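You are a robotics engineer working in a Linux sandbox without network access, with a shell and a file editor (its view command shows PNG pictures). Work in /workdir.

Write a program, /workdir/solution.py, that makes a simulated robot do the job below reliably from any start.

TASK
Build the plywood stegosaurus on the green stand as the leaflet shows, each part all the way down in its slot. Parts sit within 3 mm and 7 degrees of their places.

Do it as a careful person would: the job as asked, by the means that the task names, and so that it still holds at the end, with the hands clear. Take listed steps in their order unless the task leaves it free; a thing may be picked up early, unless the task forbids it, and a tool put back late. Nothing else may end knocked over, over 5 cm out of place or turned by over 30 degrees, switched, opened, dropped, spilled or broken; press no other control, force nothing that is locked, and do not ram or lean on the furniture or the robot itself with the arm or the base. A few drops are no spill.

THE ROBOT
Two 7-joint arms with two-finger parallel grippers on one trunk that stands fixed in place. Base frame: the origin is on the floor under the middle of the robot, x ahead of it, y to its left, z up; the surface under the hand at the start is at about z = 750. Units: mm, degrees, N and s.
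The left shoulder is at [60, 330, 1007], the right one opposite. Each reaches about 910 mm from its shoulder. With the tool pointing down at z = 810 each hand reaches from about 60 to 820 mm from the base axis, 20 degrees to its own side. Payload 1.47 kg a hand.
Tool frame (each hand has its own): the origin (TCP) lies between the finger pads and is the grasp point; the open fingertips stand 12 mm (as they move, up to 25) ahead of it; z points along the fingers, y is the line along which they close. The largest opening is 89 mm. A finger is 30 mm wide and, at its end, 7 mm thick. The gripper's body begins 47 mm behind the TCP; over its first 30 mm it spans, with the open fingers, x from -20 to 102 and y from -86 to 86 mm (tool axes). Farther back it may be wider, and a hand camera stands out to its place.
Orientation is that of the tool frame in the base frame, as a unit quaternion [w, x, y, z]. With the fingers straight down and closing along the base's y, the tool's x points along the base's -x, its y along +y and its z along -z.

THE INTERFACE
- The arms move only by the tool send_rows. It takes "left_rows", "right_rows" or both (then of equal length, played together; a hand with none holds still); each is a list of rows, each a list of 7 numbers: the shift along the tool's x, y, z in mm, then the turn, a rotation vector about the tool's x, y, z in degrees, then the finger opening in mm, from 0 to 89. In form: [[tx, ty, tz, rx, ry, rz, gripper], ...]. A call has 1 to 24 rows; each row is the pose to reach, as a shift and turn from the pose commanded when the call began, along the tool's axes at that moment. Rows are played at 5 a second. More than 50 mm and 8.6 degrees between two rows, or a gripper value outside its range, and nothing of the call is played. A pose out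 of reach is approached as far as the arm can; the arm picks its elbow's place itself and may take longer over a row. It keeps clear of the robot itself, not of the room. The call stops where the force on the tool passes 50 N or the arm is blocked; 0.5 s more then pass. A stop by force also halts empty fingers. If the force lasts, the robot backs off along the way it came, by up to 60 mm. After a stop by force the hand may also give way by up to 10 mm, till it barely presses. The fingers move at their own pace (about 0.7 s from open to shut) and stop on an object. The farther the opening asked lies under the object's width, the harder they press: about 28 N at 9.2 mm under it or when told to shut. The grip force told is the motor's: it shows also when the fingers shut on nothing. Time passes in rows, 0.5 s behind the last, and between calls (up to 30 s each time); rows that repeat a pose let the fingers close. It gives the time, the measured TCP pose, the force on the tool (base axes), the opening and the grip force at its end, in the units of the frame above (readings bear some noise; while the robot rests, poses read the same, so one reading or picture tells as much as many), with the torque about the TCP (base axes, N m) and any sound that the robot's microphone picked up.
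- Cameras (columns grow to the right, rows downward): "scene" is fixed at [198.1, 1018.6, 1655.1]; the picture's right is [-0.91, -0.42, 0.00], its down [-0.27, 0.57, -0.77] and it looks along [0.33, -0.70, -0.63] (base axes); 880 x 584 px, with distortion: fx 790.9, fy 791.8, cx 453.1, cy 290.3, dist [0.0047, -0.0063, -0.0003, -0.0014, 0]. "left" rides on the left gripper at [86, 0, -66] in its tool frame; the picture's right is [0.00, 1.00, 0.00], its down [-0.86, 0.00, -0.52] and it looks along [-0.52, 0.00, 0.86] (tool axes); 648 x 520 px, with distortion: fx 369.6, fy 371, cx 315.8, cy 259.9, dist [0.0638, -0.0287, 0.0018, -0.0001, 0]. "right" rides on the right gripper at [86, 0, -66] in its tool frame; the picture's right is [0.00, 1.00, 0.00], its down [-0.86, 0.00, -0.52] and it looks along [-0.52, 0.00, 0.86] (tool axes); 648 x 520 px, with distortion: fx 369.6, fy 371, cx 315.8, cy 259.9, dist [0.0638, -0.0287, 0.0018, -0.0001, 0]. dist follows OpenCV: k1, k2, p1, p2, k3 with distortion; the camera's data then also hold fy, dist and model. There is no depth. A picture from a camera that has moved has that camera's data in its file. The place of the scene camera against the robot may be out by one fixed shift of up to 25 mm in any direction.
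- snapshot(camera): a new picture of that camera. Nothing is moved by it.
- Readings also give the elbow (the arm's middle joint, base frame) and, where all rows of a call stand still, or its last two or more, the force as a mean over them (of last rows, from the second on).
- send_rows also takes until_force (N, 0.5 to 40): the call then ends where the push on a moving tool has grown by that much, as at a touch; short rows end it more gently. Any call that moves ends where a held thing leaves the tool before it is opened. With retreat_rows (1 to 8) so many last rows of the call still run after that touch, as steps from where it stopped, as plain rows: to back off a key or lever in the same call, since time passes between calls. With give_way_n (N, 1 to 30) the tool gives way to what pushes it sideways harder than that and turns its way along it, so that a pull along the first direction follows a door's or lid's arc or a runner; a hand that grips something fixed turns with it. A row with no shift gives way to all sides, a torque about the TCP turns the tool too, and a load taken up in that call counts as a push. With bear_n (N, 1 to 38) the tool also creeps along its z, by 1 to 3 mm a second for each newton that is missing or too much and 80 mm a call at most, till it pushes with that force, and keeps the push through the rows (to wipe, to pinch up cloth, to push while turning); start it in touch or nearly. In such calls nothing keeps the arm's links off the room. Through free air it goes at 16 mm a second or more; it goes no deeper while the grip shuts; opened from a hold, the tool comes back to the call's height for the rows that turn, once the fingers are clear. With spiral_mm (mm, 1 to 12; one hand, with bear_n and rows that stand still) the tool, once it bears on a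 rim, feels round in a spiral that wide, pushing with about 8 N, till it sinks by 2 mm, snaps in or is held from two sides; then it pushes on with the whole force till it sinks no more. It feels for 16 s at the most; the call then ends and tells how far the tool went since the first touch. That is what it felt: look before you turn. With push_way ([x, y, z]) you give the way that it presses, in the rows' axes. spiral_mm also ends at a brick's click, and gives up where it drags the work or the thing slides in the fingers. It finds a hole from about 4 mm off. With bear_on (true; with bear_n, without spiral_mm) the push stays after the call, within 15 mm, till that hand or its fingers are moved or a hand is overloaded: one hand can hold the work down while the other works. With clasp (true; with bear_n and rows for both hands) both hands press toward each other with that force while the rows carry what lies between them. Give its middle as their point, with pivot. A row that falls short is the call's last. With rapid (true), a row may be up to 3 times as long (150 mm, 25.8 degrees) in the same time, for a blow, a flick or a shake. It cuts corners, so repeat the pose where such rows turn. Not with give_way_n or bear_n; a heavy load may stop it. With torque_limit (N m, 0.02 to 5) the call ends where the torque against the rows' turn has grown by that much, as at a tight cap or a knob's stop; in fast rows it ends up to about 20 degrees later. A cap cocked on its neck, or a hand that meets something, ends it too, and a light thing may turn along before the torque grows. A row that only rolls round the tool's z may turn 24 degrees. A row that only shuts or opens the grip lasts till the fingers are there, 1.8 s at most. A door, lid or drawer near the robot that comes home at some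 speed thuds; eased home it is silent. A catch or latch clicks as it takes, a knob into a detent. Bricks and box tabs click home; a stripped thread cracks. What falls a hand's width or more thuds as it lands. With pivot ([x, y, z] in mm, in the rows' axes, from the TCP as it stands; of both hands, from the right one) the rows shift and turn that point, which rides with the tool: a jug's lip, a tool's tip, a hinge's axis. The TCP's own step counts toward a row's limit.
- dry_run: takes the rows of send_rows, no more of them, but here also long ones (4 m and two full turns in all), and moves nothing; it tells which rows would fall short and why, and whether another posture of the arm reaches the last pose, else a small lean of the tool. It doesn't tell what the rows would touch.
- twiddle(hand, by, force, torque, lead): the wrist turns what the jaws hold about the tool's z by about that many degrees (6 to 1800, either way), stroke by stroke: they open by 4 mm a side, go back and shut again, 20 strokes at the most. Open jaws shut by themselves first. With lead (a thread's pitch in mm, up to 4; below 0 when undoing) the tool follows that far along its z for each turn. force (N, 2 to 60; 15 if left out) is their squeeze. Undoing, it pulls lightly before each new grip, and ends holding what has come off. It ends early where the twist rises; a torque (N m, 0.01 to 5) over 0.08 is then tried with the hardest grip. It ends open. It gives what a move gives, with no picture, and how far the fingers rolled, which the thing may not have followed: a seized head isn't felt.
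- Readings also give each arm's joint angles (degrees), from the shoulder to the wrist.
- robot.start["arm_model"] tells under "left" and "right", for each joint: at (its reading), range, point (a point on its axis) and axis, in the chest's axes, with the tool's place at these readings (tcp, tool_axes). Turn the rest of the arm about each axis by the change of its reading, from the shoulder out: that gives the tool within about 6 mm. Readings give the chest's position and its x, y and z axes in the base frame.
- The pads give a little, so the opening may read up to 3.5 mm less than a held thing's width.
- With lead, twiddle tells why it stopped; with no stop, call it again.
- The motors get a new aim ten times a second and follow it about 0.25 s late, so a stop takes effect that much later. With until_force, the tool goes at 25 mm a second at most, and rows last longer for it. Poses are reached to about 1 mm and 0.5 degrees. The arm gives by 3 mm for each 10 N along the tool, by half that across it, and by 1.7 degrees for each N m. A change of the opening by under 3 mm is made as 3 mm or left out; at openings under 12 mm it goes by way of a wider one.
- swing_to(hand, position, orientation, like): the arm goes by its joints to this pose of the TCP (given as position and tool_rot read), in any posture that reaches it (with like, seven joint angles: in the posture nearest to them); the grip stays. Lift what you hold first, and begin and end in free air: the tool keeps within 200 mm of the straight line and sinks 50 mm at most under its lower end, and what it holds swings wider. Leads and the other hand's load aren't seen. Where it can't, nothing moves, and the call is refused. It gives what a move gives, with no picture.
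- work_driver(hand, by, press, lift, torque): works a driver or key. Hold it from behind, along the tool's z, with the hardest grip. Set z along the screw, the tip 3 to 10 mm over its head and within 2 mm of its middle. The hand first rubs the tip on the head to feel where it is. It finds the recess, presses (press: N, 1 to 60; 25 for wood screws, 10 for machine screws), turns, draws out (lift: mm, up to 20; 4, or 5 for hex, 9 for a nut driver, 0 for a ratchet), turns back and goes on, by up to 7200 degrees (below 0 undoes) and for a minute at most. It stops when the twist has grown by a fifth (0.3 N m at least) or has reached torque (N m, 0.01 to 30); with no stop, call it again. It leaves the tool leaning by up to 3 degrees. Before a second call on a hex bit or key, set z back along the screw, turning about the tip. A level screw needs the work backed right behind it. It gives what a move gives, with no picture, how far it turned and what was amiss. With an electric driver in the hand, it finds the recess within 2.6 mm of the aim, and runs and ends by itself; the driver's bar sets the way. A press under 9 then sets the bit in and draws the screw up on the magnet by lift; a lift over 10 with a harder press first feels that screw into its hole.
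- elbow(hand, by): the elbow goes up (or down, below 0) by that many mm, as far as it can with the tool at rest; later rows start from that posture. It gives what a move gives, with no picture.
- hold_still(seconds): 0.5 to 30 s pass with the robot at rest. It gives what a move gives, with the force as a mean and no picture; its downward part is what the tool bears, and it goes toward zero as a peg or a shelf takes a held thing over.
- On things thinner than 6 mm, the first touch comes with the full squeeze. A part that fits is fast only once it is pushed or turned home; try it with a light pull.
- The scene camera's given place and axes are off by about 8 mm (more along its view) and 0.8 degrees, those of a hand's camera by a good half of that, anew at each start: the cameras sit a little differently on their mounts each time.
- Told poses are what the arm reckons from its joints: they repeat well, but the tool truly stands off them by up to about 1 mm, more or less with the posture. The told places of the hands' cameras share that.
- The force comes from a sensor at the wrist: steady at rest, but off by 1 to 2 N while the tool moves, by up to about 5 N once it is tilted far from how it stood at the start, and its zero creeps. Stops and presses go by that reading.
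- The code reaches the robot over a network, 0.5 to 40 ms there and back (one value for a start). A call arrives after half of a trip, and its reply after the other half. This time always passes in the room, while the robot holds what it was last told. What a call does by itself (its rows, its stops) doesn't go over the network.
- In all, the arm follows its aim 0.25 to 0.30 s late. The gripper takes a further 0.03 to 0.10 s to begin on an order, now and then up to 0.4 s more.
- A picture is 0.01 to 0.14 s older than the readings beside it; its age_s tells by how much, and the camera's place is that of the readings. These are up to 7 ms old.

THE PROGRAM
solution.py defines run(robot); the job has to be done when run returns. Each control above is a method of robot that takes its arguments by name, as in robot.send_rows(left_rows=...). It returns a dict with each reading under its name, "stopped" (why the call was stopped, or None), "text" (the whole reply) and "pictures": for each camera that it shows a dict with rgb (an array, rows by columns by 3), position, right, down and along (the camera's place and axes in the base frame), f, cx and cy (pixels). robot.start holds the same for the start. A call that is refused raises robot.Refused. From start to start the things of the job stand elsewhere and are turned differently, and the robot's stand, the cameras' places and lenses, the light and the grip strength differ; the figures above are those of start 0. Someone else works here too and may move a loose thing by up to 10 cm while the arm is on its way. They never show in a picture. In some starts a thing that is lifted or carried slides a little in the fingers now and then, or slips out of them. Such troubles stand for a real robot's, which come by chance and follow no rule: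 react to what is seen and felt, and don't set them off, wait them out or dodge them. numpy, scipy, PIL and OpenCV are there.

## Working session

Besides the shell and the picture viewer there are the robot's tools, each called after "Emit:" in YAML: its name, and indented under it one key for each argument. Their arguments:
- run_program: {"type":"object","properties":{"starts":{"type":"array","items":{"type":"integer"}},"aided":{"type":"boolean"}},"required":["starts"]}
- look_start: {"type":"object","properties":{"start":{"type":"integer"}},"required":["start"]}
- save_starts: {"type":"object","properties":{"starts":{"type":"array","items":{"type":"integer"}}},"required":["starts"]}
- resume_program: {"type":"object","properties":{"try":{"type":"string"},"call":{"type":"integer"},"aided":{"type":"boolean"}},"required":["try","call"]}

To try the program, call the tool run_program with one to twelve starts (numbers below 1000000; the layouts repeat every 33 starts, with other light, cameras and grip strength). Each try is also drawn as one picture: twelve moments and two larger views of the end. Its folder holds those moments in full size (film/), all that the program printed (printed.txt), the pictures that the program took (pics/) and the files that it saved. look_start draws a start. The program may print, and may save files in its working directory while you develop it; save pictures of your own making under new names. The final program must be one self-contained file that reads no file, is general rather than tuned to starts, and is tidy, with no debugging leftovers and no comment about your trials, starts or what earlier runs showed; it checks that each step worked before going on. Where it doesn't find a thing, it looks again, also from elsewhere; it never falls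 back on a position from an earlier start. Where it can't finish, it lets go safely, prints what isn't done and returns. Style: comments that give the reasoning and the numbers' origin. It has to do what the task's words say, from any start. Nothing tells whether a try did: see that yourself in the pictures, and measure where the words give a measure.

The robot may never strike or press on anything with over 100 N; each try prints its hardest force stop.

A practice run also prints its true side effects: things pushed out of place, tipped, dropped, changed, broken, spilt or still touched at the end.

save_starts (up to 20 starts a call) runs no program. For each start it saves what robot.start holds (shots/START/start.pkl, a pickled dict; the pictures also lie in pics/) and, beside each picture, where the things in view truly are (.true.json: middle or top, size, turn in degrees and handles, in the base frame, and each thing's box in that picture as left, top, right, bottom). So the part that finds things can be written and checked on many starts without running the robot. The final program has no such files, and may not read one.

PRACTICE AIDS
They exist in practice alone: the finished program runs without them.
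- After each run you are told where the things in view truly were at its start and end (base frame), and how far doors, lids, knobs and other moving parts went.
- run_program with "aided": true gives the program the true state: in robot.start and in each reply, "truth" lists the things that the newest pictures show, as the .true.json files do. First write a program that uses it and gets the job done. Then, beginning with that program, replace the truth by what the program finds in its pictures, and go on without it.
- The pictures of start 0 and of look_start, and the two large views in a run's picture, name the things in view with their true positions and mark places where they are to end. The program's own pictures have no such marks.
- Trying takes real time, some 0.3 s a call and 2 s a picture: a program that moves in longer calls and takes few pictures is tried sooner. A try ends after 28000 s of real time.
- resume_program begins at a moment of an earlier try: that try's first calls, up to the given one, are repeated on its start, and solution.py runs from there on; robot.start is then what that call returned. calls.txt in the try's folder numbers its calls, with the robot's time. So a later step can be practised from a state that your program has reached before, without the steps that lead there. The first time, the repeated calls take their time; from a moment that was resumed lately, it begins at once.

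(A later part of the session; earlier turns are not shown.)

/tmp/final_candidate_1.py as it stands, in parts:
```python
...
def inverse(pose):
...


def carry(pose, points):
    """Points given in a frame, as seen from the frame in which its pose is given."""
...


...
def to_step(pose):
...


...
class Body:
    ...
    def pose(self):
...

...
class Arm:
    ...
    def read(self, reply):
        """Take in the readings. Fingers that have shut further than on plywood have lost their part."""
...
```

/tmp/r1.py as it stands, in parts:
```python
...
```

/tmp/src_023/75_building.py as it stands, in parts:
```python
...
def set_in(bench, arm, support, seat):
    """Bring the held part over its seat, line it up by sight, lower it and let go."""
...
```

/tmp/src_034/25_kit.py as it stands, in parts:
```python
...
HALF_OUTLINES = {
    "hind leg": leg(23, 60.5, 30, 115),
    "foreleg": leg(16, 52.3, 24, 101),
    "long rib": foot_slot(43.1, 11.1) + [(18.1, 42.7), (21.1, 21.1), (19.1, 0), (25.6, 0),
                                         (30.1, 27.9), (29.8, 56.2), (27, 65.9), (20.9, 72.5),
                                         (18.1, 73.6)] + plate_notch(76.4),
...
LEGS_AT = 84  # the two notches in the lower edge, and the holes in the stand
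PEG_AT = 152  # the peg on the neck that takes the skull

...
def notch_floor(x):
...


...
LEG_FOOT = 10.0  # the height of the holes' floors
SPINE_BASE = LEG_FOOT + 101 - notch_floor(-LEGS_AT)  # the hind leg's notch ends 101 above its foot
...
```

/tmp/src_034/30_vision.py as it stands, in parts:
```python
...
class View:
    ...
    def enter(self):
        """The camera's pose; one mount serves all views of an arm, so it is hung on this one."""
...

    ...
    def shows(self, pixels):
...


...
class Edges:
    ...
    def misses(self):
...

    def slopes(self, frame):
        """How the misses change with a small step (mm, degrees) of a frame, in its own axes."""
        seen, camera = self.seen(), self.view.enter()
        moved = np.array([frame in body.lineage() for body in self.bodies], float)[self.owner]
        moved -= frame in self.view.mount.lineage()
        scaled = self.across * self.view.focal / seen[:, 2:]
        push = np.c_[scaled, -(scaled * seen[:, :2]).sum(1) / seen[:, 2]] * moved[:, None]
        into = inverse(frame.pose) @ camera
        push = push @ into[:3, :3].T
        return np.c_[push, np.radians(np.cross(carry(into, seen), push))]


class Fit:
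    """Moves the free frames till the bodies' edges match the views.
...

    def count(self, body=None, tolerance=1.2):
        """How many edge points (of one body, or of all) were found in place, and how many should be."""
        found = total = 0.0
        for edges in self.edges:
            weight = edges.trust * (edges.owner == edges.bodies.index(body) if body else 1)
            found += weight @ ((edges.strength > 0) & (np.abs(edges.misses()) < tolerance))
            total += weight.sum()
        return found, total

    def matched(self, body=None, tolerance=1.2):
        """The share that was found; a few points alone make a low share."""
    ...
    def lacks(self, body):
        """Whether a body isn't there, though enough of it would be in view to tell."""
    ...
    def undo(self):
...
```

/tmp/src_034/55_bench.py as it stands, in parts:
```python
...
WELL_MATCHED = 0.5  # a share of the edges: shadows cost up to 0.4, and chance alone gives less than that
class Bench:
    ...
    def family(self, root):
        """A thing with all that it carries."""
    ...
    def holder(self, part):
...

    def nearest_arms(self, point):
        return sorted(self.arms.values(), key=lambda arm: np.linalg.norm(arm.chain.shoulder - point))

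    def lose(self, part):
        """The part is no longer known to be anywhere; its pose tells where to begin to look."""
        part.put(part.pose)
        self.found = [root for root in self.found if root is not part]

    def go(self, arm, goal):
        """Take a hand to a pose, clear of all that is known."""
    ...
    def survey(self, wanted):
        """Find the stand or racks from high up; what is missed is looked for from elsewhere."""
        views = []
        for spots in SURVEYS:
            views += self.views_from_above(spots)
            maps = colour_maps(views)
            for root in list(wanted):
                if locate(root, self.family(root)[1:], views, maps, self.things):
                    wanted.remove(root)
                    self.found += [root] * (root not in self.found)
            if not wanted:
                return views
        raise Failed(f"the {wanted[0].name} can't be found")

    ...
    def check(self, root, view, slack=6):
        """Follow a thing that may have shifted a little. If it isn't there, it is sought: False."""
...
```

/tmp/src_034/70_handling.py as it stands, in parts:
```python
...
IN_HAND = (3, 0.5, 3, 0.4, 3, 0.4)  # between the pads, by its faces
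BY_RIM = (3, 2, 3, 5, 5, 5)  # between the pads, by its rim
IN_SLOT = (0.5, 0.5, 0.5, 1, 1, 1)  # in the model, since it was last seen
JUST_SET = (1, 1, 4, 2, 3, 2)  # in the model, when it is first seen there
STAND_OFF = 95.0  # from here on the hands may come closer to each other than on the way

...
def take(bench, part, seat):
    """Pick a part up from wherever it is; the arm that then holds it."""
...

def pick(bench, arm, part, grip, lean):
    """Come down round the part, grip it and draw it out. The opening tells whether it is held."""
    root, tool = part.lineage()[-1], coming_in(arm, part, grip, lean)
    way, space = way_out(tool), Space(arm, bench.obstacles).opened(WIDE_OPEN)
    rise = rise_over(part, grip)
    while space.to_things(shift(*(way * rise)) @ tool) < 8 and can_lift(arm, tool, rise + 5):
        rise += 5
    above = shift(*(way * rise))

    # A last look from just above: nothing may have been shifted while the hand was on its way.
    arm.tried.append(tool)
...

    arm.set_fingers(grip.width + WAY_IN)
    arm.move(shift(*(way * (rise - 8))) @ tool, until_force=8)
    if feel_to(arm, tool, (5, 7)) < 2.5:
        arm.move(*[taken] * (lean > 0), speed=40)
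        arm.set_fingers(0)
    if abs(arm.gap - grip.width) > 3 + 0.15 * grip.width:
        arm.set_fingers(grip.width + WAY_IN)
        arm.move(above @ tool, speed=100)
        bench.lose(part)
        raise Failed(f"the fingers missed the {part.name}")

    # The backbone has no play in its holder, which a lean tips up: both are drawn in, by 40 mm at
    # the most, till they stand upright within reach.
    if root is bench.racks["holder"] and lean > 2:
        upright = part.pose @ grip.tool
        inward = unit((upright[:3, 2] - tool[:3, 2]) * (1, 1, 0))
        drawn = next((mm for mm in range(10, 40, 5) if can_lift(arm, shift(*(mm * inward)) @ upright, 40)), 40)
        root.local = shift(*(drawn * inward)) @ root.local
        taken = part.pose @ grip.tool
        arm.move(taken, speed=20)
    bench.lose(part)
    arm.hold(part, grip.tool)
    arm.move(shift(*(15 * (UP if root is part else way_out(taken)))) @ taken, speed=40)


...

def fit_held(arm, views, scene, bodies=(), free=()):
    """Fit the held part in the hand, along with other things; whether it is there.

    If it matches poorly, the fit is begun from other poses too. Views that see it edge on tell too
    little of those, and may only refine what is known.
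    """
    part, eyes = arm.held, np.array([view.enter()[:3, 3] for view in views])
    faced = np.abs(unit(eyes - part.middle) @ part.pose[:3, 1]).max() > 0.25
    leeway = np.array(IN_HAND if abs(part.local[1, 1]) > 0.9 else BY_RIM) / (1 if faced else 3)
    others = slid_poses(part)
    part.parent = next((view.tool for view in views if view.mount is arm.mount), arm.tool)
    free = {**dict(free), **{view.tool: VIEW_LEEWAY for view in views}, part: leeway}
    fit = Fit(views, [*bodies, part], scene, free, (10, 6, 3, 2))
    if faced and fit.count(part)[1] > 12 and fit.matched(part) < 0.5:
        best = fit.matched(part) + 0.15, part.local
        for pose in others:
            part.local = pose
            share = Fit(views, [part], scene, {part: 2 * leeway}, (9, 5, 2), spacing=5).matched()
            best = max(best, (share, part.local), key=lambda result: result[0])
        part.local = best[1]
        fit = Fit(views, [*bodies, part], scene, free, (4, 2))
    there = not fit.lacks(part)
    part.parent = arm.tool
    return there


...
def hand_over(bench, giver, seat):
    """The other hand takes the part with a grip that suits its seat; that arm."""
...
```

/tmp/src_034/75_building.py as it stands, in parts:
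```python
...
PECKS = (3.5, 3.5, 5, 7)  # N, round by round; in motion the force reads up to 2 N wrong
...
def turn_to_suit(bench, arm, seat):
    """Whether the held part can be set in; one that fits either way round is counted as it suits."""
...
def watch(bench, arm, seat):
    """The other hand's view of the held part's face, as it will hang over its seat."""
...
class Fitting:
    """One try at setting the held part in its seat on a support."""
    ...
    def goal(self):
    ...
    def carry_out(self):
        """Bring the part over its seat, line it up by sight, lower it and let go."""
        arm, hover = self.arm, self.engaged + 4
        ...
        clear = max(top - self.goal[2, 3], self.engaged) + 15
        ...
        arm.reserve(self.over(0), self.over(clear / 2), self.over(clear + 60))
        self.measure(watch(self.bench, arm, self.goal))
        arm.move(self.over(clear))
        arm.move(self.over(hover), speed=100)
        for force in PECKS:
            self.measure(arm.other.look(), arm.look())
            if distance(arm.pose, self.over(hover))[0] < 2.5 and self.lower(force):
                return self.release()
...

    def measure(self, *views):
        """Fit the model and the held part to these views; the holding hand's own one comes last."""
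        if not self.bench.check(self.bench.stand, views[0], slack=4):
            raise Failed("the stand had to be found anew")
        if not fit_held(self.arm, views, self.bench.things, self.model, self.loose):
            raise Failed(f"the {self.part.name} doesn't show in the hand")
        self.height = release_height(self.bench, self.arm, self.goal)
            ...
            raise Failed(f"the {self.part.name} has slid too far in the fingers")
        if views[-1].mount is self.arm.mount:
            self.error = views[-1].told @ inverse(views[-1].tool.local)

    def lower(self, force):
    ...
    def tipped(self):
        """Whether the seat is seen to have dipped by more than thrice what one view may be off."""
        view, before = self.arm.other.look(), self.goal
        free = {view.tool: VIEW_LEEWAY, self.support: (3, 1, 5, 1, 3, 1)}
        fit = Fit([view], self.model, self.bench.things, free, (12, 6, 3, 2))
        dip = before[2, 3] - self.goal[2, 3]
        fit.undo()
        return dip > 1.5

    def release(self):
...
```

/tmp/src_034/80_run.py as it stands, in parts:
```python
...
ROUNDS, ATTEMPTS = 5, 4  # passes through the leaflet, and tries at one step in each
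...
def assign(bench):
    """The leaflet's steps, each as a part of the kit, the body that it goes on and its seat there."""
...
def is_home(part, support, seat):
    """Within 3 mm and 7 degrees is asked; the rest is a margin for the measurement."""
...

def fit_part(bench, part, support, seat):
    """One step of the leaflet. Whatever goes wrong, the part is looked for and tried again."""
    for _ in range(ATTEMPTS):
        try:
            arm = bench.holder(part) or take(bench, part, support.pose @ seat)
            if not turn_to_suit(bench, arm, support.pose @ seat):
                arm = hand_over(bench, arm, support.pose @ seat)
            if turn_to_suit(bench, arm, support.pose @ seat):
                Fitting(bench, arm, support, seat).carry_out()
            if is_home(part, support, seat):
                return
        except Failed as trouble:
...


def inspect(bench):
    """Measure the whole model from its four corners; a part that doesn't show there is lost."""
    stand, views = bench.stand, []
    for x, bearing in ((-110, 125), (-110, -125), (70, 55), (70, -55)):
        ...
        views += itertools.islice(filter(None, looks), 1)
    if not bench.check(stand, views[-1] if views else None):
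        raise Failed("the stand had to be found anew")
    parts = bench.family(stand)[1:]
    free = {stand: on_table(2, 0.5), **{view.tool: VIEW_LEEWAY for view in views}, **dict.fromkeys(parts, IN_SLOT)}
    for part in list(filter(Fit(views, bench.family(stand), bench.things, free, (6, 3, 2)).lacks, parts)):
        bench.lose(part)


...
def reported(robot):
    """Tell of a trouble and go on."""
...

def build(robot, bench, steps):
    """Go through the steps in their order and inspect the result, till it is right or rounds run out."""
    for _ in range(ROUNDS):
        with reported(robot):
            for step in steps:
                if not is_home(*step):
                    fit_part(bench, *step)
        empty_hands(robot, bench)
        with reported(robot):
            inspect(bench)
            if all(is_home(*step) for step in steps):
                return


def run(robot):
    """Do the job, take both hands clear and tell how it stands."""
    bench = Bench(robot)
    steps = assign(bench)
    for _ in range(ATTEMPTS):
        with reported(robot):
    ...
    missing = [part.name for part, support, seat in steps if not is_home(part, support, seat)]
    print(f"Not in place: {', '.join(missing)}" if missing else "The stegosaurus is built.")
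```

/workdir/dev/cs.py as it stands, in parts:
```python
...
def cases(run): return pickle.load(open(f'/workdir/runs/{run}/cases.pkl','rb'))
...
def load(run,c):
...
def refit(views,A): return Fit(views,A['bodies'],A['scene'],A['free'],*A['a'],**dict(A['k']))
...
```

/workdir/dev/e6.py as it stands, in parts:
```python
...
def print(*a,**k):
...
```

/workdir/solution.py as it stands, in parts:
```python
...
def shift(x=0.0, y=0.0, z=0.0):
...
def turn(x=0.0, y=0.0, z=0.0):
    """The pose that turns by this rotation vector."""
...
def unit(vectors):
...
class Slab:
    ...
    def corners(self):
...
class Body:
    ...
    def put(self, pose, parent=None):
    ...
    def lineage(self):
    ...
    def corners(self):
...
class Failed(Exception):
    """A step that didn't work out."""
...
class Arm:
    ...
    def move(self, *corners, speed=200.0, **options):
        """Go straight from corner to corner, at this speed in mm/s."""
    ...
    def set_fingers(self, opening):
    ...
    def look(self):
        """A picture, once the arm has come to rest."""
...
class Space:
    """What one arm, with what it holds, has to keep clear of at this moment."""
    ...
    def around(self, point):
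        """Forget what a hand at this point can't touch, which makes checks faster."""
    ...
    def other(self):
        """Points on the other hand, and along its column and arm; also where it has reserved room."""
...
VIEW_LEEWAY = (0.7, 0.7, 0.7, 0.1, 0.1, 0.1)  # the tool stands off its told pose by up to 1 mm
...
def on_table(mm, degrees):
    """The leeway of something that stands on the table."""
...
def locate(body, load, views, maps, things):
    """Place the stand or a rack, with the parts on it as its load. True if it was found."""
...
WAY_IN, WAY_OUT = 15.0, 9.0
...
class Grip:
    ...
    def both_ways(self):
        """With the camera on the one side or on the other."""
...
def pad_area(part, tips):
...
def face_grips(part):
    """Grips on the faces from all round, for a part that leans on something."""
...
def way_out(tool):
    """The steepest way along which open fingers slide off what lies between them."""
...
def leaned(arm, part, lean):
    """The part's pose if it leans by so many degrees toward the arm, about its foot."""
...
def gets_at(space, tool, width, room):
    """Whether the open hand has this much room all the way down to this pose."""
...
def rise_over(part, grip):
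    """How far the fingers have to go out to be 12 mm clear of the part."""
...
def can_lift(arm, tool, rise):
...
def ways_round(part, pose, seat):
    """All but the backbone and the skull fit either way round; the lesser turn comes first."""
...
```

View /workdir/pics/a.png

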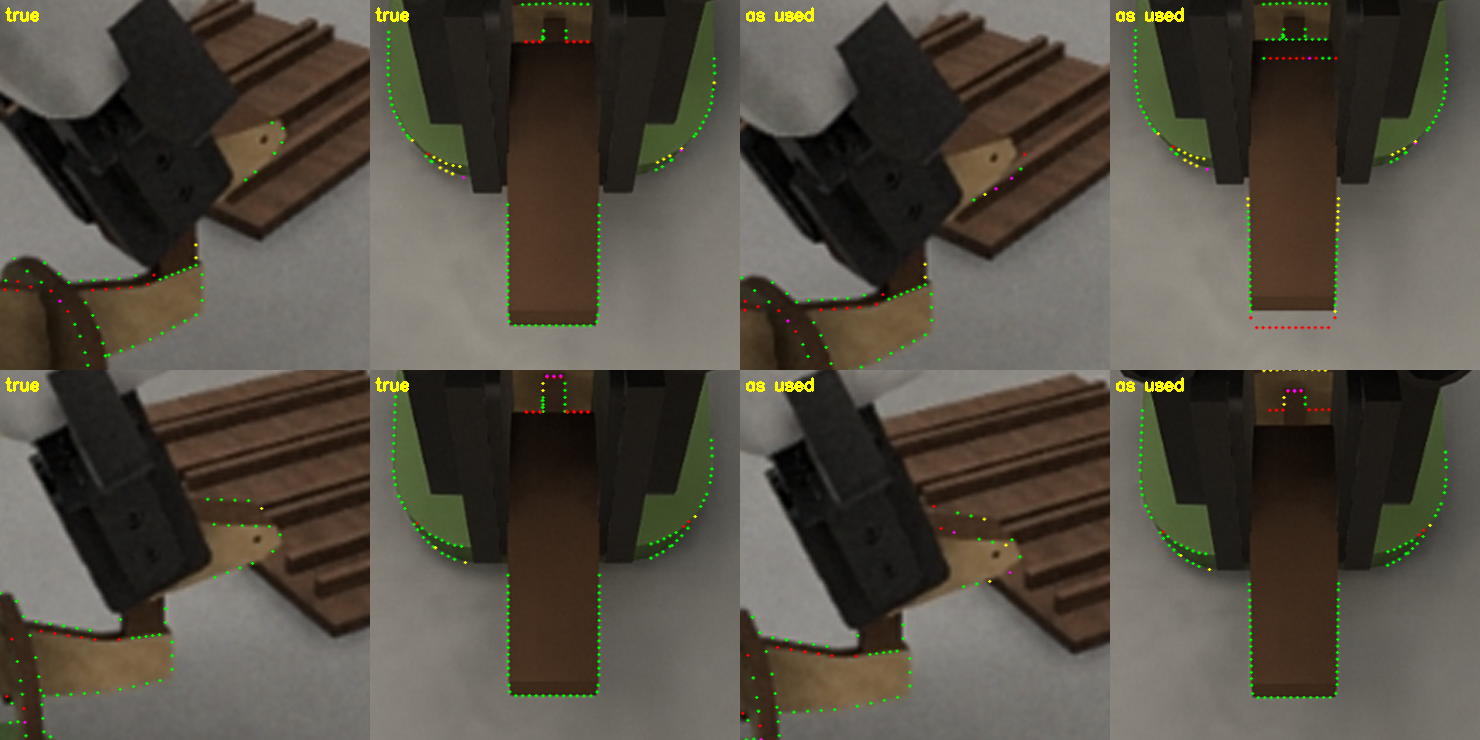

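```bash
cd /workdir
cat dev/dump.py | head -60; cat dev/mkres.py; cat > /tmp/t1.py <<'P'
exec(open('/workdir/dev/cs.py').read())
rows=[]
for run in ['034_start22','034_start7','034_start26','032_start25','032_start29']:
    for c in cases(run):
        if c['who']!='tipped': continue
        b,views,A=load(run,c); sp=[p for p in b.parts if p.name=='backbone'][0]; before=sp.local.copy()
        held=[a.held for a in b.arms.values() if a.held][0]; x=carry(inverse(sp.pose),held.pose[:3,3])[0]
        refit(views,A); d=to_step(inverse(before)@sp.local); seat=(x,0,25)
        rows.append((run[4:],c['n'],held.name,round(x),round(d[4]*np.sign(x),2),round((carry(before,seat)-carry(sp.local,seat))[2],1)))
for r in ['034_start22','034_start7','034_start26','032_start25','032_start29']:
    print(r,' '.join(f'{x}:{t}/{d}' for run,n,nm,x,t,d in rows if run==r[4:]))
P
OMP_NUM_THREADS=1 python3 /tmp/t1.py
```

```text
# ---- dev: record the state before each fit, so that vision can be tried offline
CASES=[]; THE={}
_look=Arm.look
def _lk(s):
    v=_look(s); v.note=(s.side,len(REC.log),s.gap,s.other.pose.copy(),s.other.gap); return v
Arm.look=_lk
_binit=Bench.__init__
def _bi(s,r): _binit(s,r); THE['b']=s
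Bench.__init__=_bi
def _ident(b,views,x):
    if x is None: return None
    if x is b.stand: return ('stand',)
    if x is b.leaflet: return ('leaflet',)
    for n,r in b.racks.items():
        if x is r: return ('rack',n)
    for i,p in enumerate(b.parts):
        if x is p: return ('part',i)
    for n,a in b.arms.items():
        if x is a.tool: return ('tool',n)
        if x is a.mount: return ('mount',n)
    for i,v in enumerate(views):
        if x is v.tool: return ('view',i)
    return ('other',x.name)
def dump_case(who,views,**k):
    b=THE['b']; I=lambda x:_ident(b,views,x)
    if CASES and CASES[-1]['n']==len(REC.log) and CASES[-1]['who']==who and who!='seek': return
    conv=lambda v: I(v) if isinstance(v,Body) else [conv(x) for x in v] if isinstance(v,list) else {I(a):c for a,c in v.items()} if isinstance(v,dict) else v
    CASES.append(dict(who=who,n=len(REC.log),bodies={I(x):(I(x.parent),x.local.copy()) for x in [b.stand,*b.racks.values(),*b.parts]},
        found=conv(b.found),leaflet=b.leaflet and (b.leaflet.local.copy(),b.leaflet.corners[:,0].max()-210),
        arms={n:(a.pose.copy(),a.joints.copy(),a.gap,I(a.held),a.mount.local.copy()) for n,a in b.arms.items()},
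        views=[(v.note,v.told.copy(),v.tool.local.copy()) for v in views],args={a:conv(c) for a,c in k.items()}))
_F0=Fit.__init__
def _f2(s,views,bodies,scene,free,*a,**k):
    import sys
    f=sys._getframe(1)
    while f.f_code.co_name in('_f','_fi'): f=f.f_back
    if f.f_code.co_name not in('seek','locate','locate_leaflet'): dump_case(f.f_code.co_name,views,bodies=list(bodies),scene=list(scene),free=dict(free),a=a,k=tuple(k.items()))
    _F0(s,views,bodies,scene,free,*a,**k)
Fit.__init__=_f2
_seek=seek
def seek(bench,part,views,spot):
    dump_case('seek',views,part=part,spot=spot); return _seek(bench,part,views,spot)
_cm=colour_maps
def colour_maps(views):
    dump_case('survey',views); return _cm(views)
_run=run
def run(robot):
    try: _run(robot)
    finally: pickle.dump(CASES,open('cases.pkl' if type(robot).__name__!='Replay' else os.environ['OUT'],'wb'))
"""mkres RUN:n ... : dev/e8.py, which restores the bench as it was at the last recorded case up to call n and goes on with the open step(s). STEPS=how many"""
exec(open('/workdir/dev/cs.py').read())
import base64,zlib
D=[]
for arg in sys.argv[1:]:
    run,n=arg.split(':'); n=int(n); start,log,_=record(run); c=[c for c in cases(run) if c['n']<=n][-1]
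    rep=[l[2] for l in log[:n] if not isinstance(l[2],str) and 'left_position' in l[2]][-1]
    D.append((np.r_[rep['left_position'],rep['right_position']],start,{k:c[k] for k in('bodies','found','leaflet','arms')})); print(run,n,c['who'],c['n'])
open('/workdir/dev/e8.py','w').write(f'''

import base64,zlib
SAVED=pickle.loads(zlib.decompress(base64.b64decode({base64.b64encode(zlib.compress(pickle.dumps(D)))!r})))
NSTEPS={os.environ.get("STEPS",1)}
def main(robot):
    global LOUD
    LOUD=True; now=robot.start
    _,start,c=min(SAVED,key=lambda d:np.abs(d[0]-np.r_[now['left_position'],now['right_position']]).max())
    robot.start=start; b=Bench(robot); robot.start=dict(start,**{{k:v for k,v in now.items() if k!='pictures'}})
    B=lambda i: None if i is None or i[0]=='other' else b.stand if i[0]=='stand' else b.racks[i[1]] if i[0]=='rack' else b.parts[i[1]] if i[0]=='part' else b.arms[i[1]].tool if i[0]=='tool' else 'view'
    steps=assign(b); b.leaflet=Body('leaflet',leaflet_slabs(c['leaflet'][1]),local=c['leaflet'][0])
    for i,(p,local) in c['bodies'].items(): B(i).parent=B(p); B(i).local=local.copy()
    b.found=[B(i) for i in c['found']]
    for n,(pose,j,gap,held,mount) in c['arms'].items():
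        a=b.arms[n]; a.read(now); a.held=B(held); a.mount.local=mount; a.opening=0 if a.held else WIDE_OPEN if a.gap>85 else a.gap
        if a.held: a.held.parent=a.tool
    todo=[s for s in steps if not is_home(*s)][{os.environ.get("FIRST",0)}:][:NSTEPS]
    build(robot,b,todo); print([(s[0].name,is_home(*s)) for s in todo])
''')
034_start22 115:1.35/0.3 114:0.04/0.1 113:0.06/0.3 -116:0.84/0.4 -116:0.82/0.4 -115:0.11/-0.2 -116:0.12/-0.1 -115:0.08/-0.2 -144:1.24/1.3 -145:3.52/4.2 -145:0.88/1.2 -145:3.4/4.3 -143:0.57/0.6 -143:3.41/3.3 -144:0.04/-0.3 -144:-0.05/-0.3 -144:0.02/-0.3 -172:0.05/0.4 -172:0.05/0.4 -173:0.04/0.5 -199:0.06/0.7 -200:0.07/0.7 -199:0.05/0.9 151:2.07/1.7 152:-0.11/-1.2 152:-0.06/-1.1 152:-0.04/-1.0
034_start7 114:-0.14/-0.4 114:-0.14/-0.0 114:-0.07/-0.2 -117:0.14/0.3 -116:2.86/1.7 -116:0.16/0.2 -115:2.39/1.2 -117:0.91/0.7 -116:2.58/1.6 -117:0.04/0.2 -115:-0.02/0.0 -116:0.06/0.2 -146:0.28/-0.2 -146:1.89/1.6 -147:-0.16/-0.7 -146:1.35/1.0 -147:4.21/4.2 -145:-0.2/-0.4 -146:-0.18/-0.3 -145:-0.19/-0.4 -174:0.25/0.5 -174:1.19/2.0 -175:-0.03/-0.0 -175:1.05/1.7 -174:-0.06/0.1 -172:-0.03/-0.1 -173:-0.02/0.4 -199:0.05/0.5 -198:1.21/2.8 -199:0.06/0.6 -199:0.92/2.5 -197:0.45/1.2 -197:1.31/2.6 -198:0.08/0.5 -198:0.05/0.4 -198:0.02/0.4 152:-0.02/-0.2 151:-0.02/-0.2 152:-0.03/-0.3
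034_start26 114:1.12/0.9 115:3.58/1.9 113:0.45/0.2 114:3.11/1.5 115:-0.02/-0.0 114:1.58/1.0 116:4.58/2.7 114:-0.06/-0.0 114:0.02/0.3 115:4.21/2.5 114:0.12/0.2 114:-0.14/-0.3 114:-0.15/-0.4 -116:0.04/0.9 -116:0.14/0.9 -116:0.14/0.8 -144:0.14/0.3 -143:0.14/0.2 -145:0.15/0.6 -175:0.01/0.1 -174:1.15/1.8 -175:0.02/0.0 -175:1.1/1.9 -173:0.02/0.0 -173:0.01/0.1 -174:-0.02/0.2 -198:-0.04/-0.1 -198:-0.07/-0.0 -198:0.02/-0.1 153:2.52/3.0 153:2.61/3.0 152:2.73/3.1 153:2.81/3.4 151:1.88/2.3 152:0.02/0.1 152:0.01/0.1 152:-0.0/0.1
032_start25 115:0.05/-0.2 -116:-0.01/-0.1 -144:0.1/0.5 -172:0.09/0.5 -197:0.03/0.0 153:-0.03/-0.5
032_start29 114:0.14/0.1 -116:-0.08/-0.3 -144:0.11/0.2 -172:0.04/0.2 -198:0.03/0.3 153:0.02/-0.2
```

```bash
cd /workdir && cat dev/ed.py && cat > /tmp/e1.py <<'P'
exec(open('/workdir/dev/ed.py').read())
import os; os.chdir('/workdir')
def sub(f,*pairs):
    s=open('src/'+f).read()
    for a,b in pairs:
        assert s.count(a)==1,(f,a,s.count(a)); s=s.replace(a,b)
    open('src/'+f,'w').write(s)

# --- bench: a lost part sheds its load; the stand is also sought bare
sub('55_bench.py',
('''        """The part is no longer known to be anywhere; its pose tells where to begin to look."""
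        part.put(part.pose)
''','''        """The part and its load are no longer known to be anywhere; their poses tell where to look first."""
        for each in self.family(part):
            each.put(each.pose)
'''),
('''    def nearest_arms(self, point):''','''    def load(self, part):
        """What rests on a part. The backbone lies on both legs, so its pose is kept against the stand."""
        spine = [body for body in self.family(self.stand) if body.name == "backbone"]
        return self.family(spine[0]) if spine and part.name in LEGS else self.family(part)[1:]

    def nearest_arms(self, point):'''),
('''                if locate(root, self.family(root)[1:], views, maps, self.things):
''','''                loads = [self.load(root)] + [[]] * (root is self.stand)  # the model may have been upset
                if any(locate(root, load, views, maps, self.things) for load in loads):
'''))
sub('25_kit.py',
('''PEG_AT = 152''','''LEGS = {"hind leg": -LEGS_AT, "foreleg": LEGS_AT}
PEG_AT = 152'''))

# --- handling: gripping is split from lifting; the held part is refitted on better evidence
sub('70_handling.py',
('''def pick(bench, arm, part, grip, lean):
    """Come down round the part, grip it and draw it out. The opening tells whether it is held."""
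''','''def close_on(bench, arm, part, grip, lean):
    """Come down round the part and grip it. The opening tells whether it is held."""
'''),
('''        arm.move(above @ tool, speed=100)
        bench.lose(part)
        raise Failed(f"the fingers missed the {part.name}")

''','''        arm.move(above @ tool, speed=100)
        if not bench.load(part):
            bench.lose(part)
        raise Failed(f"the fingers missed the {part.name}")


def pick(bench, arm, part, grip, lean):
    """Grip a part and draw it out."""
    close_on(bench, arm, part, grip, lean)
    root, taken = part.lineage()[-1], leaned(arm, part, lean) @ grip.tool

'''),
('unit((upright[:3, 2] - tool[:3, 2]) * (1, 1, 0))','unit((upright[:3, 2] - taken[:3, 2]) * (1, 1, 0))'),
('''def fit_held(arm, views, scene, bodies=(), free=()):
    """Fit the held part in the hand, along with other things; whether it is there.

    If it matches poorly, the fit is begun from other poses too. Views that see it edge on tell too
    little of those, and may only refine what is known.
    """
    part, eyes = arm.held, np.array([view.enter()[:3, 3] for view in views])
    faced = np.abs(unit(eyes - part.middle) @ part.pose[:3, 1]).max() > 0.25
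    leeway = np.array(IN_HAND if abs(part.local[1, 1]) > 0.9 else BY_RIM) / (1 if faced else 3)
''','''def fit_held(arm, views, scene, bodies=(), free=(), doubted=False):
    """Fit the held part in the hand, along with other things; whether it is there.

    If its pose is doubted or a view of its face matches poorly, the fit is begun from other poses too.
    Views that see it edge on tell too little of those, and may only refine what is known.
    """
    part, eyes = arm.held, np.array([view.enter()[:3, 3] for view in views])
    facing = np.abs(unit(eyes - part.middle) @ part.pose[:3, 1]) > 0.25
    leeway = np.array(IN_HAND if abs(part.local[1, 1]) > 0.9 else BY_RIM) / (1 if facing.any() else 3)
'''),
('''    if faced and fit.count(part)[1] > 12 and fit.matched(part) < 0.5:
        best = fit.matched(part) + 0.15, part.local
        for pose in others:
            part.local = pose
            share = Fit(views, [part], scene, {part: 2 * leeway}, (9, 5, 2), spacing=5).matched()
            best = max(best, (share, part.local), key=lambda result: result[0])
        part.local = best[1]
        fit = Fit(views, [*bodies, part], scene, free, (4, 2))
''','''    found, total = np.array([edges.count(part) for edges in fit.edges]).T
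    if (facing & (doubted | (found < 0.65 * total))).any():
        # Points found count for a pose and points missed against it. Chance alone gains a few.
        best = 2 * found.sum() - total.sum() + 6, part.local
        for pose in others:
            part.local = pose
            found, total = Fit(views, [part], scene, {part: 2 * leeway}, (9, 5, 2)).count()
            best = max(best, (2 * found - total, part.local), key=lambda result: result[0])
        part.local = best[1]
        fit = Fit(views, [*bodies, part], scene, free, (4, 2))
'''))
sub('30_vision.py',
('''    def slopes(self, frame):''','''    def count(self, body=None, tolerance=1.2):
        """How many points (of one body, or of all) were found in place, and how many should be."""
        weight = self.trust * (self.owner == self.bodies.index(body) if body else 1)
        return np.array([weight @ ((self.strength > 0) & (np.abs(self.misses()) < tolerance)), weight.sum()])

    def slopes(self, frame):'''),
('''        """How many edge points (of one body, or of all) were found in place, and how many should be."""
        found = total = 0.0
        for edges in self.edges:
            weight = edges.trust * (edges.owner == edges.bodies.index(body) if body else 1)
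            found += weight @ ((edges.strength > 0) & (np.abs(edges.misses()) < tolerance))
            total += weight.sum()
        return found, total
''','''        """Edges.count over all views."""
        return sum((edges.count(body, tolerance) for edges in self.edges), np.zeros(2))
'''))

# --- building
sub('75_building.py',
('''        self.measure(watch(self.bench, arm, self.goal))
''','''        self.measure(watch(self.bench, arm, self.goal))
'''),
('''        for force in PECKS:
            self.measure(arm.other.look(), arm.look())
''','''        for misses, force in enumerate(PECKS):
            self.measure(arm.other.look(), doubted=misses > 0)
'''),
('''    def measure(self, *views):
        """Fit the model and the held part to these views; the holding hand's own one comes last."""
        if not self.bench.check(self.bench.stand, views[0], slack=4):
            raise Failed("the stand had to be found anew")
        if not fit_held(self.arm, views, self.bench.things, self.model, self.loose):
''','''    def measure(self, view, doubted=False):
        """Fit the model and the held part to the other hand's view and to the holding hand's own."""
        if not self.bench.check(self.bench.stand, view, slack=4):
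            raise Failed("the stand had to be found anew")
        own = self.arm.look()
        if not fit_held(self.arm, [view, own], self.bench.things, self.model, self.loose, doubted):
'''),
('''        if views[-1].mount is self.arm.mount:
            self.error = views[-1].told @ inverse(views[-1].tool.local)
''','''        self.error = own.told @ inverse(own.tool.local)
'''),
('''        self.measure(arm.other.look(), arm.look())
        return arm.pose''','''        self.measure(arm.other.look())
        return arm.pose'''),
('''        """Whether the seat is seen to have dipped by more than thrice what one view may be off."""
        view, before = self.arm.other.look(), self.goal
''','''        """Whether the backbone is seen to have tilted; one view tells its tilt to 0.3 degrees."""
        view, before = self.arm.other.look(), self.support.local
'''),
('''        dip = before[2, 3] - self.goal[2, 3]
        fit.undo()
        return dip > 1.5
''','''        tilt = to_step(inverse(before) @ self.support.local)[4]
        fit.undo()
        return tilt * np.sign(self.seat[0, 3]) > 0.7
'''))
open('src/75_building.py','a').write('''

def ease(bench, part, *way):
    """Grip a part of the model wherever there is room, lead it through these poses and let go."""
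    grips = sorted(face_grips(part), key=lambda grip: -pad_area(part, grip.tips))
    for room, arm in itertools.product((2.5, 1.0), bench.nearest_arms(part.middle)):
        here = Space(arm, bench.obstacles).around(part.middle)
        for grip in (grip for both in grips for grip in both.both_ways()):
            tool, rise = part.pose @ grip.tool, rise_over(part, grip)
            if gets_at(here, tool, grip.width, room) and can_lift(arm, tool, rise):
                close_on(bench, arm, part, grip, 0)
                arm.move(*(bench.stand.pose @ pose @ grip.tool for pose in way), speed=5, until_force=15)
                arm.set_fingers(grip.width + WAY_OUT)
                arm.move(shift(*(rise * way_out(tool))) @ arm.pose, speed=60, until_force=15)
                return
    raise Failed(f"there was no way to grip the {part.name}")


def settle(bench, part, support, seat):
    """Ease a part home that others rest on; lifting it out would spill them.

    A backbone that was tipped by over 15 mm may have come down beside its notch, on a leg that had
    leaned over meanwhile. That leg is swung under the notch. Drawn up by 4 mm, it leans 4.7 degrees.
    """
    if part.name != "backbone":
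        return ease(bench, part, inverse(bench.stand.pose) @ support.pose @ seat)
    floors = {name: carry(part.local, (x, 0, notch_floor(x))) - (x, 0, SPINE_BASE + notch_floor(x))
              for name, x in LEGS.items()}
    leg = max((body for body in bench.parts if body.name in LEGS), key=lambda body: floors[body.name][2])
    height, upright = HALF_OUTLINES[leg.name][-1][1], shift(LEGS[leg.name], 0, LEG_FOOT) @ turn(z=90)
    now, wanted = carry(leg.local, (0, 0, height))[0] - LEGS[leg.name], floors[leg.name][0]
    lean = np.clip(np.degrees((wanted + np.sign(wanted - now)) / height), -4.7, 4.7)
    home = ways_round(leg, leg.local, upright)[0]
    swung = upright @ shift(z=7) @ turn(x=lean) @ shift(z=-3) @ inverse(upright) @ home
    return ease(bench, leg, shift(z=4) @ leg.local, swung, shift(z=4) @ home, home)
''')

# --- the job
sub('80_run.py',
('''def fit_part(bench, part, support, seat):
    """One step of the leaflet. Whatever goes wrong, the part is looked for and tried again."""
    for _ in range(ATTEMPTS):
        try:
            arm = bench.holder(part) or take(bench, part, support.pose @ seat)
            if not turn_to_suit(bench, arm, support.pose @ seat):
                arm = hand_over(bench, arm, support.pose @ seat)
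            if turn_to_suit(bench, arm, support.pose @ seat):
                Fitting(bench, arm, support, seat).carry_out()
            if is_home(part, support, seat):
''','''def set_in(bench, part, support, seat):
    """Take a part, with the other hand too if the first grip doesn't suit, and lower it into its seat."""
    arm = bench.holder(part) or take(bench, part, support.pose @ seat)
    if not turn_to_suit(bench, arm, support.pose @ seat):
        arm = hand_over(bench, arm, support.pose @ seat)
    if turn_to_suit(bench, arm, support.pose @ seat):
        Fitting(bench, arm, support, seat).carry_out()


def fit_part(bench, part, support, seat):
    """One step of the leaflet. Whatever goes wrong, the part is looked for and tried again."""
    if bench.load(part):
        inspect(bench)  # what is built on isn't touched without a look from all round
    for _ in range(ATTEMPTS):
        try:
            if not bench.load(part):
                set_in(bench, part, support, seat)
            elif not is_home(part, support, seat):
                print(f"the {part.name} has left its seat; easing it back")
                settle(bench, part, support, seat)
                inspect(bench)
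            if is_home(part, support, seat):
'''),
('''    if not bench.check(stand, views[-1] if views else None):
        raise Failed("the stand had to be found anew")
    parts = bench.family(stand)[1:]
    free = {stand: on_table(2, 0.5), **{view.tool: VIEW_LEEWAY for view in views}, **dict.fromkeys(parts, IN_SLOT)}
    for part in list(filter(Fit(views, bench.family(stand), bench.things, free, (6, 3, 2)).lacks, parts)):
        bench.lose(part)
''','''    free = {stand: on_table(4, 1), **{view.tool: VIEW_LEEWAY for view in views}}
    fit = Fit(views, [stand], bench.things, free, (12, 6, 3, 2))
    if len(views) < 2 or fit.matched(tolerance=1.8) < WELL_MATCHED:
        fit.undo()
        bench.survey([stand])
        raise Failed("the stand had to be found anew")
    parts = bench.family(stand)[1:]
    for spine in (part for part in parts if part.name == "backbone"):
        find_tilt(bench, spine, views)
    fit = Fit(views, [stand] + parts, bench.things, {**free, **dict.fromkeys(parts, IN_SLOT)}, (6, 3, 2))
    for part in [part for part in parts if fit.lacks(part) and all(map(fit.lacks, bench.load(part)))]:
        bench.lose(part)
'''),
('''def inspect(bench):
    """Measure the whole model from its four corners; a part that doesn't show there is lost."""
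''','''def find_tilt(bench, spine, views):
    """Fit the backbone and its legs: as they were, home, or with it caught 16 mm up on either leg."""
    legs, results = [part for part in bench.parts if part.name in LEGS and part.parent is bench.stand], []
    pivots = [(shift(x, 0, notch_floor(x)), 5.5 * np.sign(x)) for x in (0, *LEGS.values())]
    for pose in [spine.local] + [shift(z=SPINE_BASE) @ at @ turn(y=tilt) @ inverse(at) for at, tilt in pivots]:
        spine.local = pose
        fit = Fit(views, bench.family(spine), bench.things, {spine: TIPPED}, (10, 6, 3))
        results.append((fit.matched(), spine.local))
    spine.local = max(results, key=lambda result: result[0])[1]
    if legs:
        Fit(views, legs, bench.things, dict.fromkeys(legs, JUST_SET), (12, 6, 3))


def inspect(bench):
    """Measure the whole model from its four corners. A part is lost if neither it nor its load shows."""
'''),
('''    """Go through the steps in their order and inspect the result, till it is right or rounds run out."""
    for _ in range(ROUNDS):
        with reported(robot):
            for step in steps:
                if not is_home(*step):
                    fit_part(bench, *step)
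''','''    """Go through the steps in their order and inspect the result; whether it was seen to be right."""
    for _ in range(ROUNDS):
        with reported(robot):
            for count in range(len(steps)):
                for step in steps[:count + 1]:  # an earlier part that was disturbed comes first
                    if not is_home(*step):
                        fit_part(bench, *step)
'''),
('''            if all(is_home(*step) for step in steps):
                return

''','''            if all(is_home(*step) for step in steps):
                return True
    return False

'''),
('''    steps = assign(bench)
''','''    steps, built = assign(bench), False
'''),
('''            build(robot, bench, steps)
''','''            built = build(robot, bench, steps)
'''),
('''    print(f"Not in place: {', '.join(missing)}" if missing else "The stegosaurus is built.")
''','''    print("The stegosaurus is built." if built else
          f"Not done. Not in place: {', '.join(missing)}." if missing else "Not done: the model failed its check.")
'''))
sub('70_handling.py',('''STAND_OFF = 95.0''','''TIPPED = (3, 1, 5, 1, 3, 1)  # the backbone, when it is rocked on its legs
STAND_OFF = 95.0'''))
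sub('75_building.py',('self.support: (3, 1, 5, 1, 3, 1)','self.support: TIPPED'))
P
python3 /tmp/e1.py && dev/build.sh && awk 'length>116' solution.py
```

```text
def edit(f,*pairs):
    s=open(f'/workdir/src/{f}.py').read()
    for a,b in pairs:
        assert s.count(a)==1,(f,a,s.count(a)); s=s.replace(a,b)
    open(f'/workdir/src/{f}.py','w').write(s)
def swap(f,start,end,new):
    s=open(f'/workdir/src/{f}.py').read(); a=s.index(start); b=s.index(end,a+1) if end else len(s)
    open(f'/workdir/src/{f}.py','w').write(s[:a]+new+s[b:])
2596 solution.py
```

```bash
cd /workdir && ls && wc -l src/* solution.py && ls dev
```

```text
dev
log.txt
pics
rec.pkl
runs
shots
solution.py
src
start0
    91 src/10_geometry.py
   176 src/20_shapes.py
   172 src/25_kit.py
   246 src/30_vision.py
   205 src/40_arm.py
   218 src/45_travel.py
   100 src/50_finding.py
   152 src/55_bench.py
   178 src/58_search.py
   138 src/60_stand.py
   242 src/65_grasping.py
   297 src/70_handling.py
   229 src/75_building.py
   152 src/80_run.py
  2596 solution.py
  5192 total
base0.py
base1.py
bb.py
bb2.py
build.sh
calib0.py
cam.py
colstat.py
cs.py
dump.py
e1.py
e2.py
e3.py
e4.py
e5.py
e6.py
e7.py
e8.py
e9.py
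ed.py
ends.py
evalfit.py
evalseek.py
evalsup.py
flat.py
flat2.py
flatposes.pkl
gripsim.py
h1.py
harness.py
kd.py
kin.py
kin1.py
kin2.py
layouts.pkl
layouts.py
leaf.py
leaf2.py
lg.py
lib.py
meas.py
mkcases.py
mkres.py
mont.py
mount0.pkl
pr.py
pr2.py
pushsim.py
rect.py
replay.py
rk.py
rp.py
shapefit.py
sk.py
sum.sh
surv.py
t1.py
x1.py
x2.py
```

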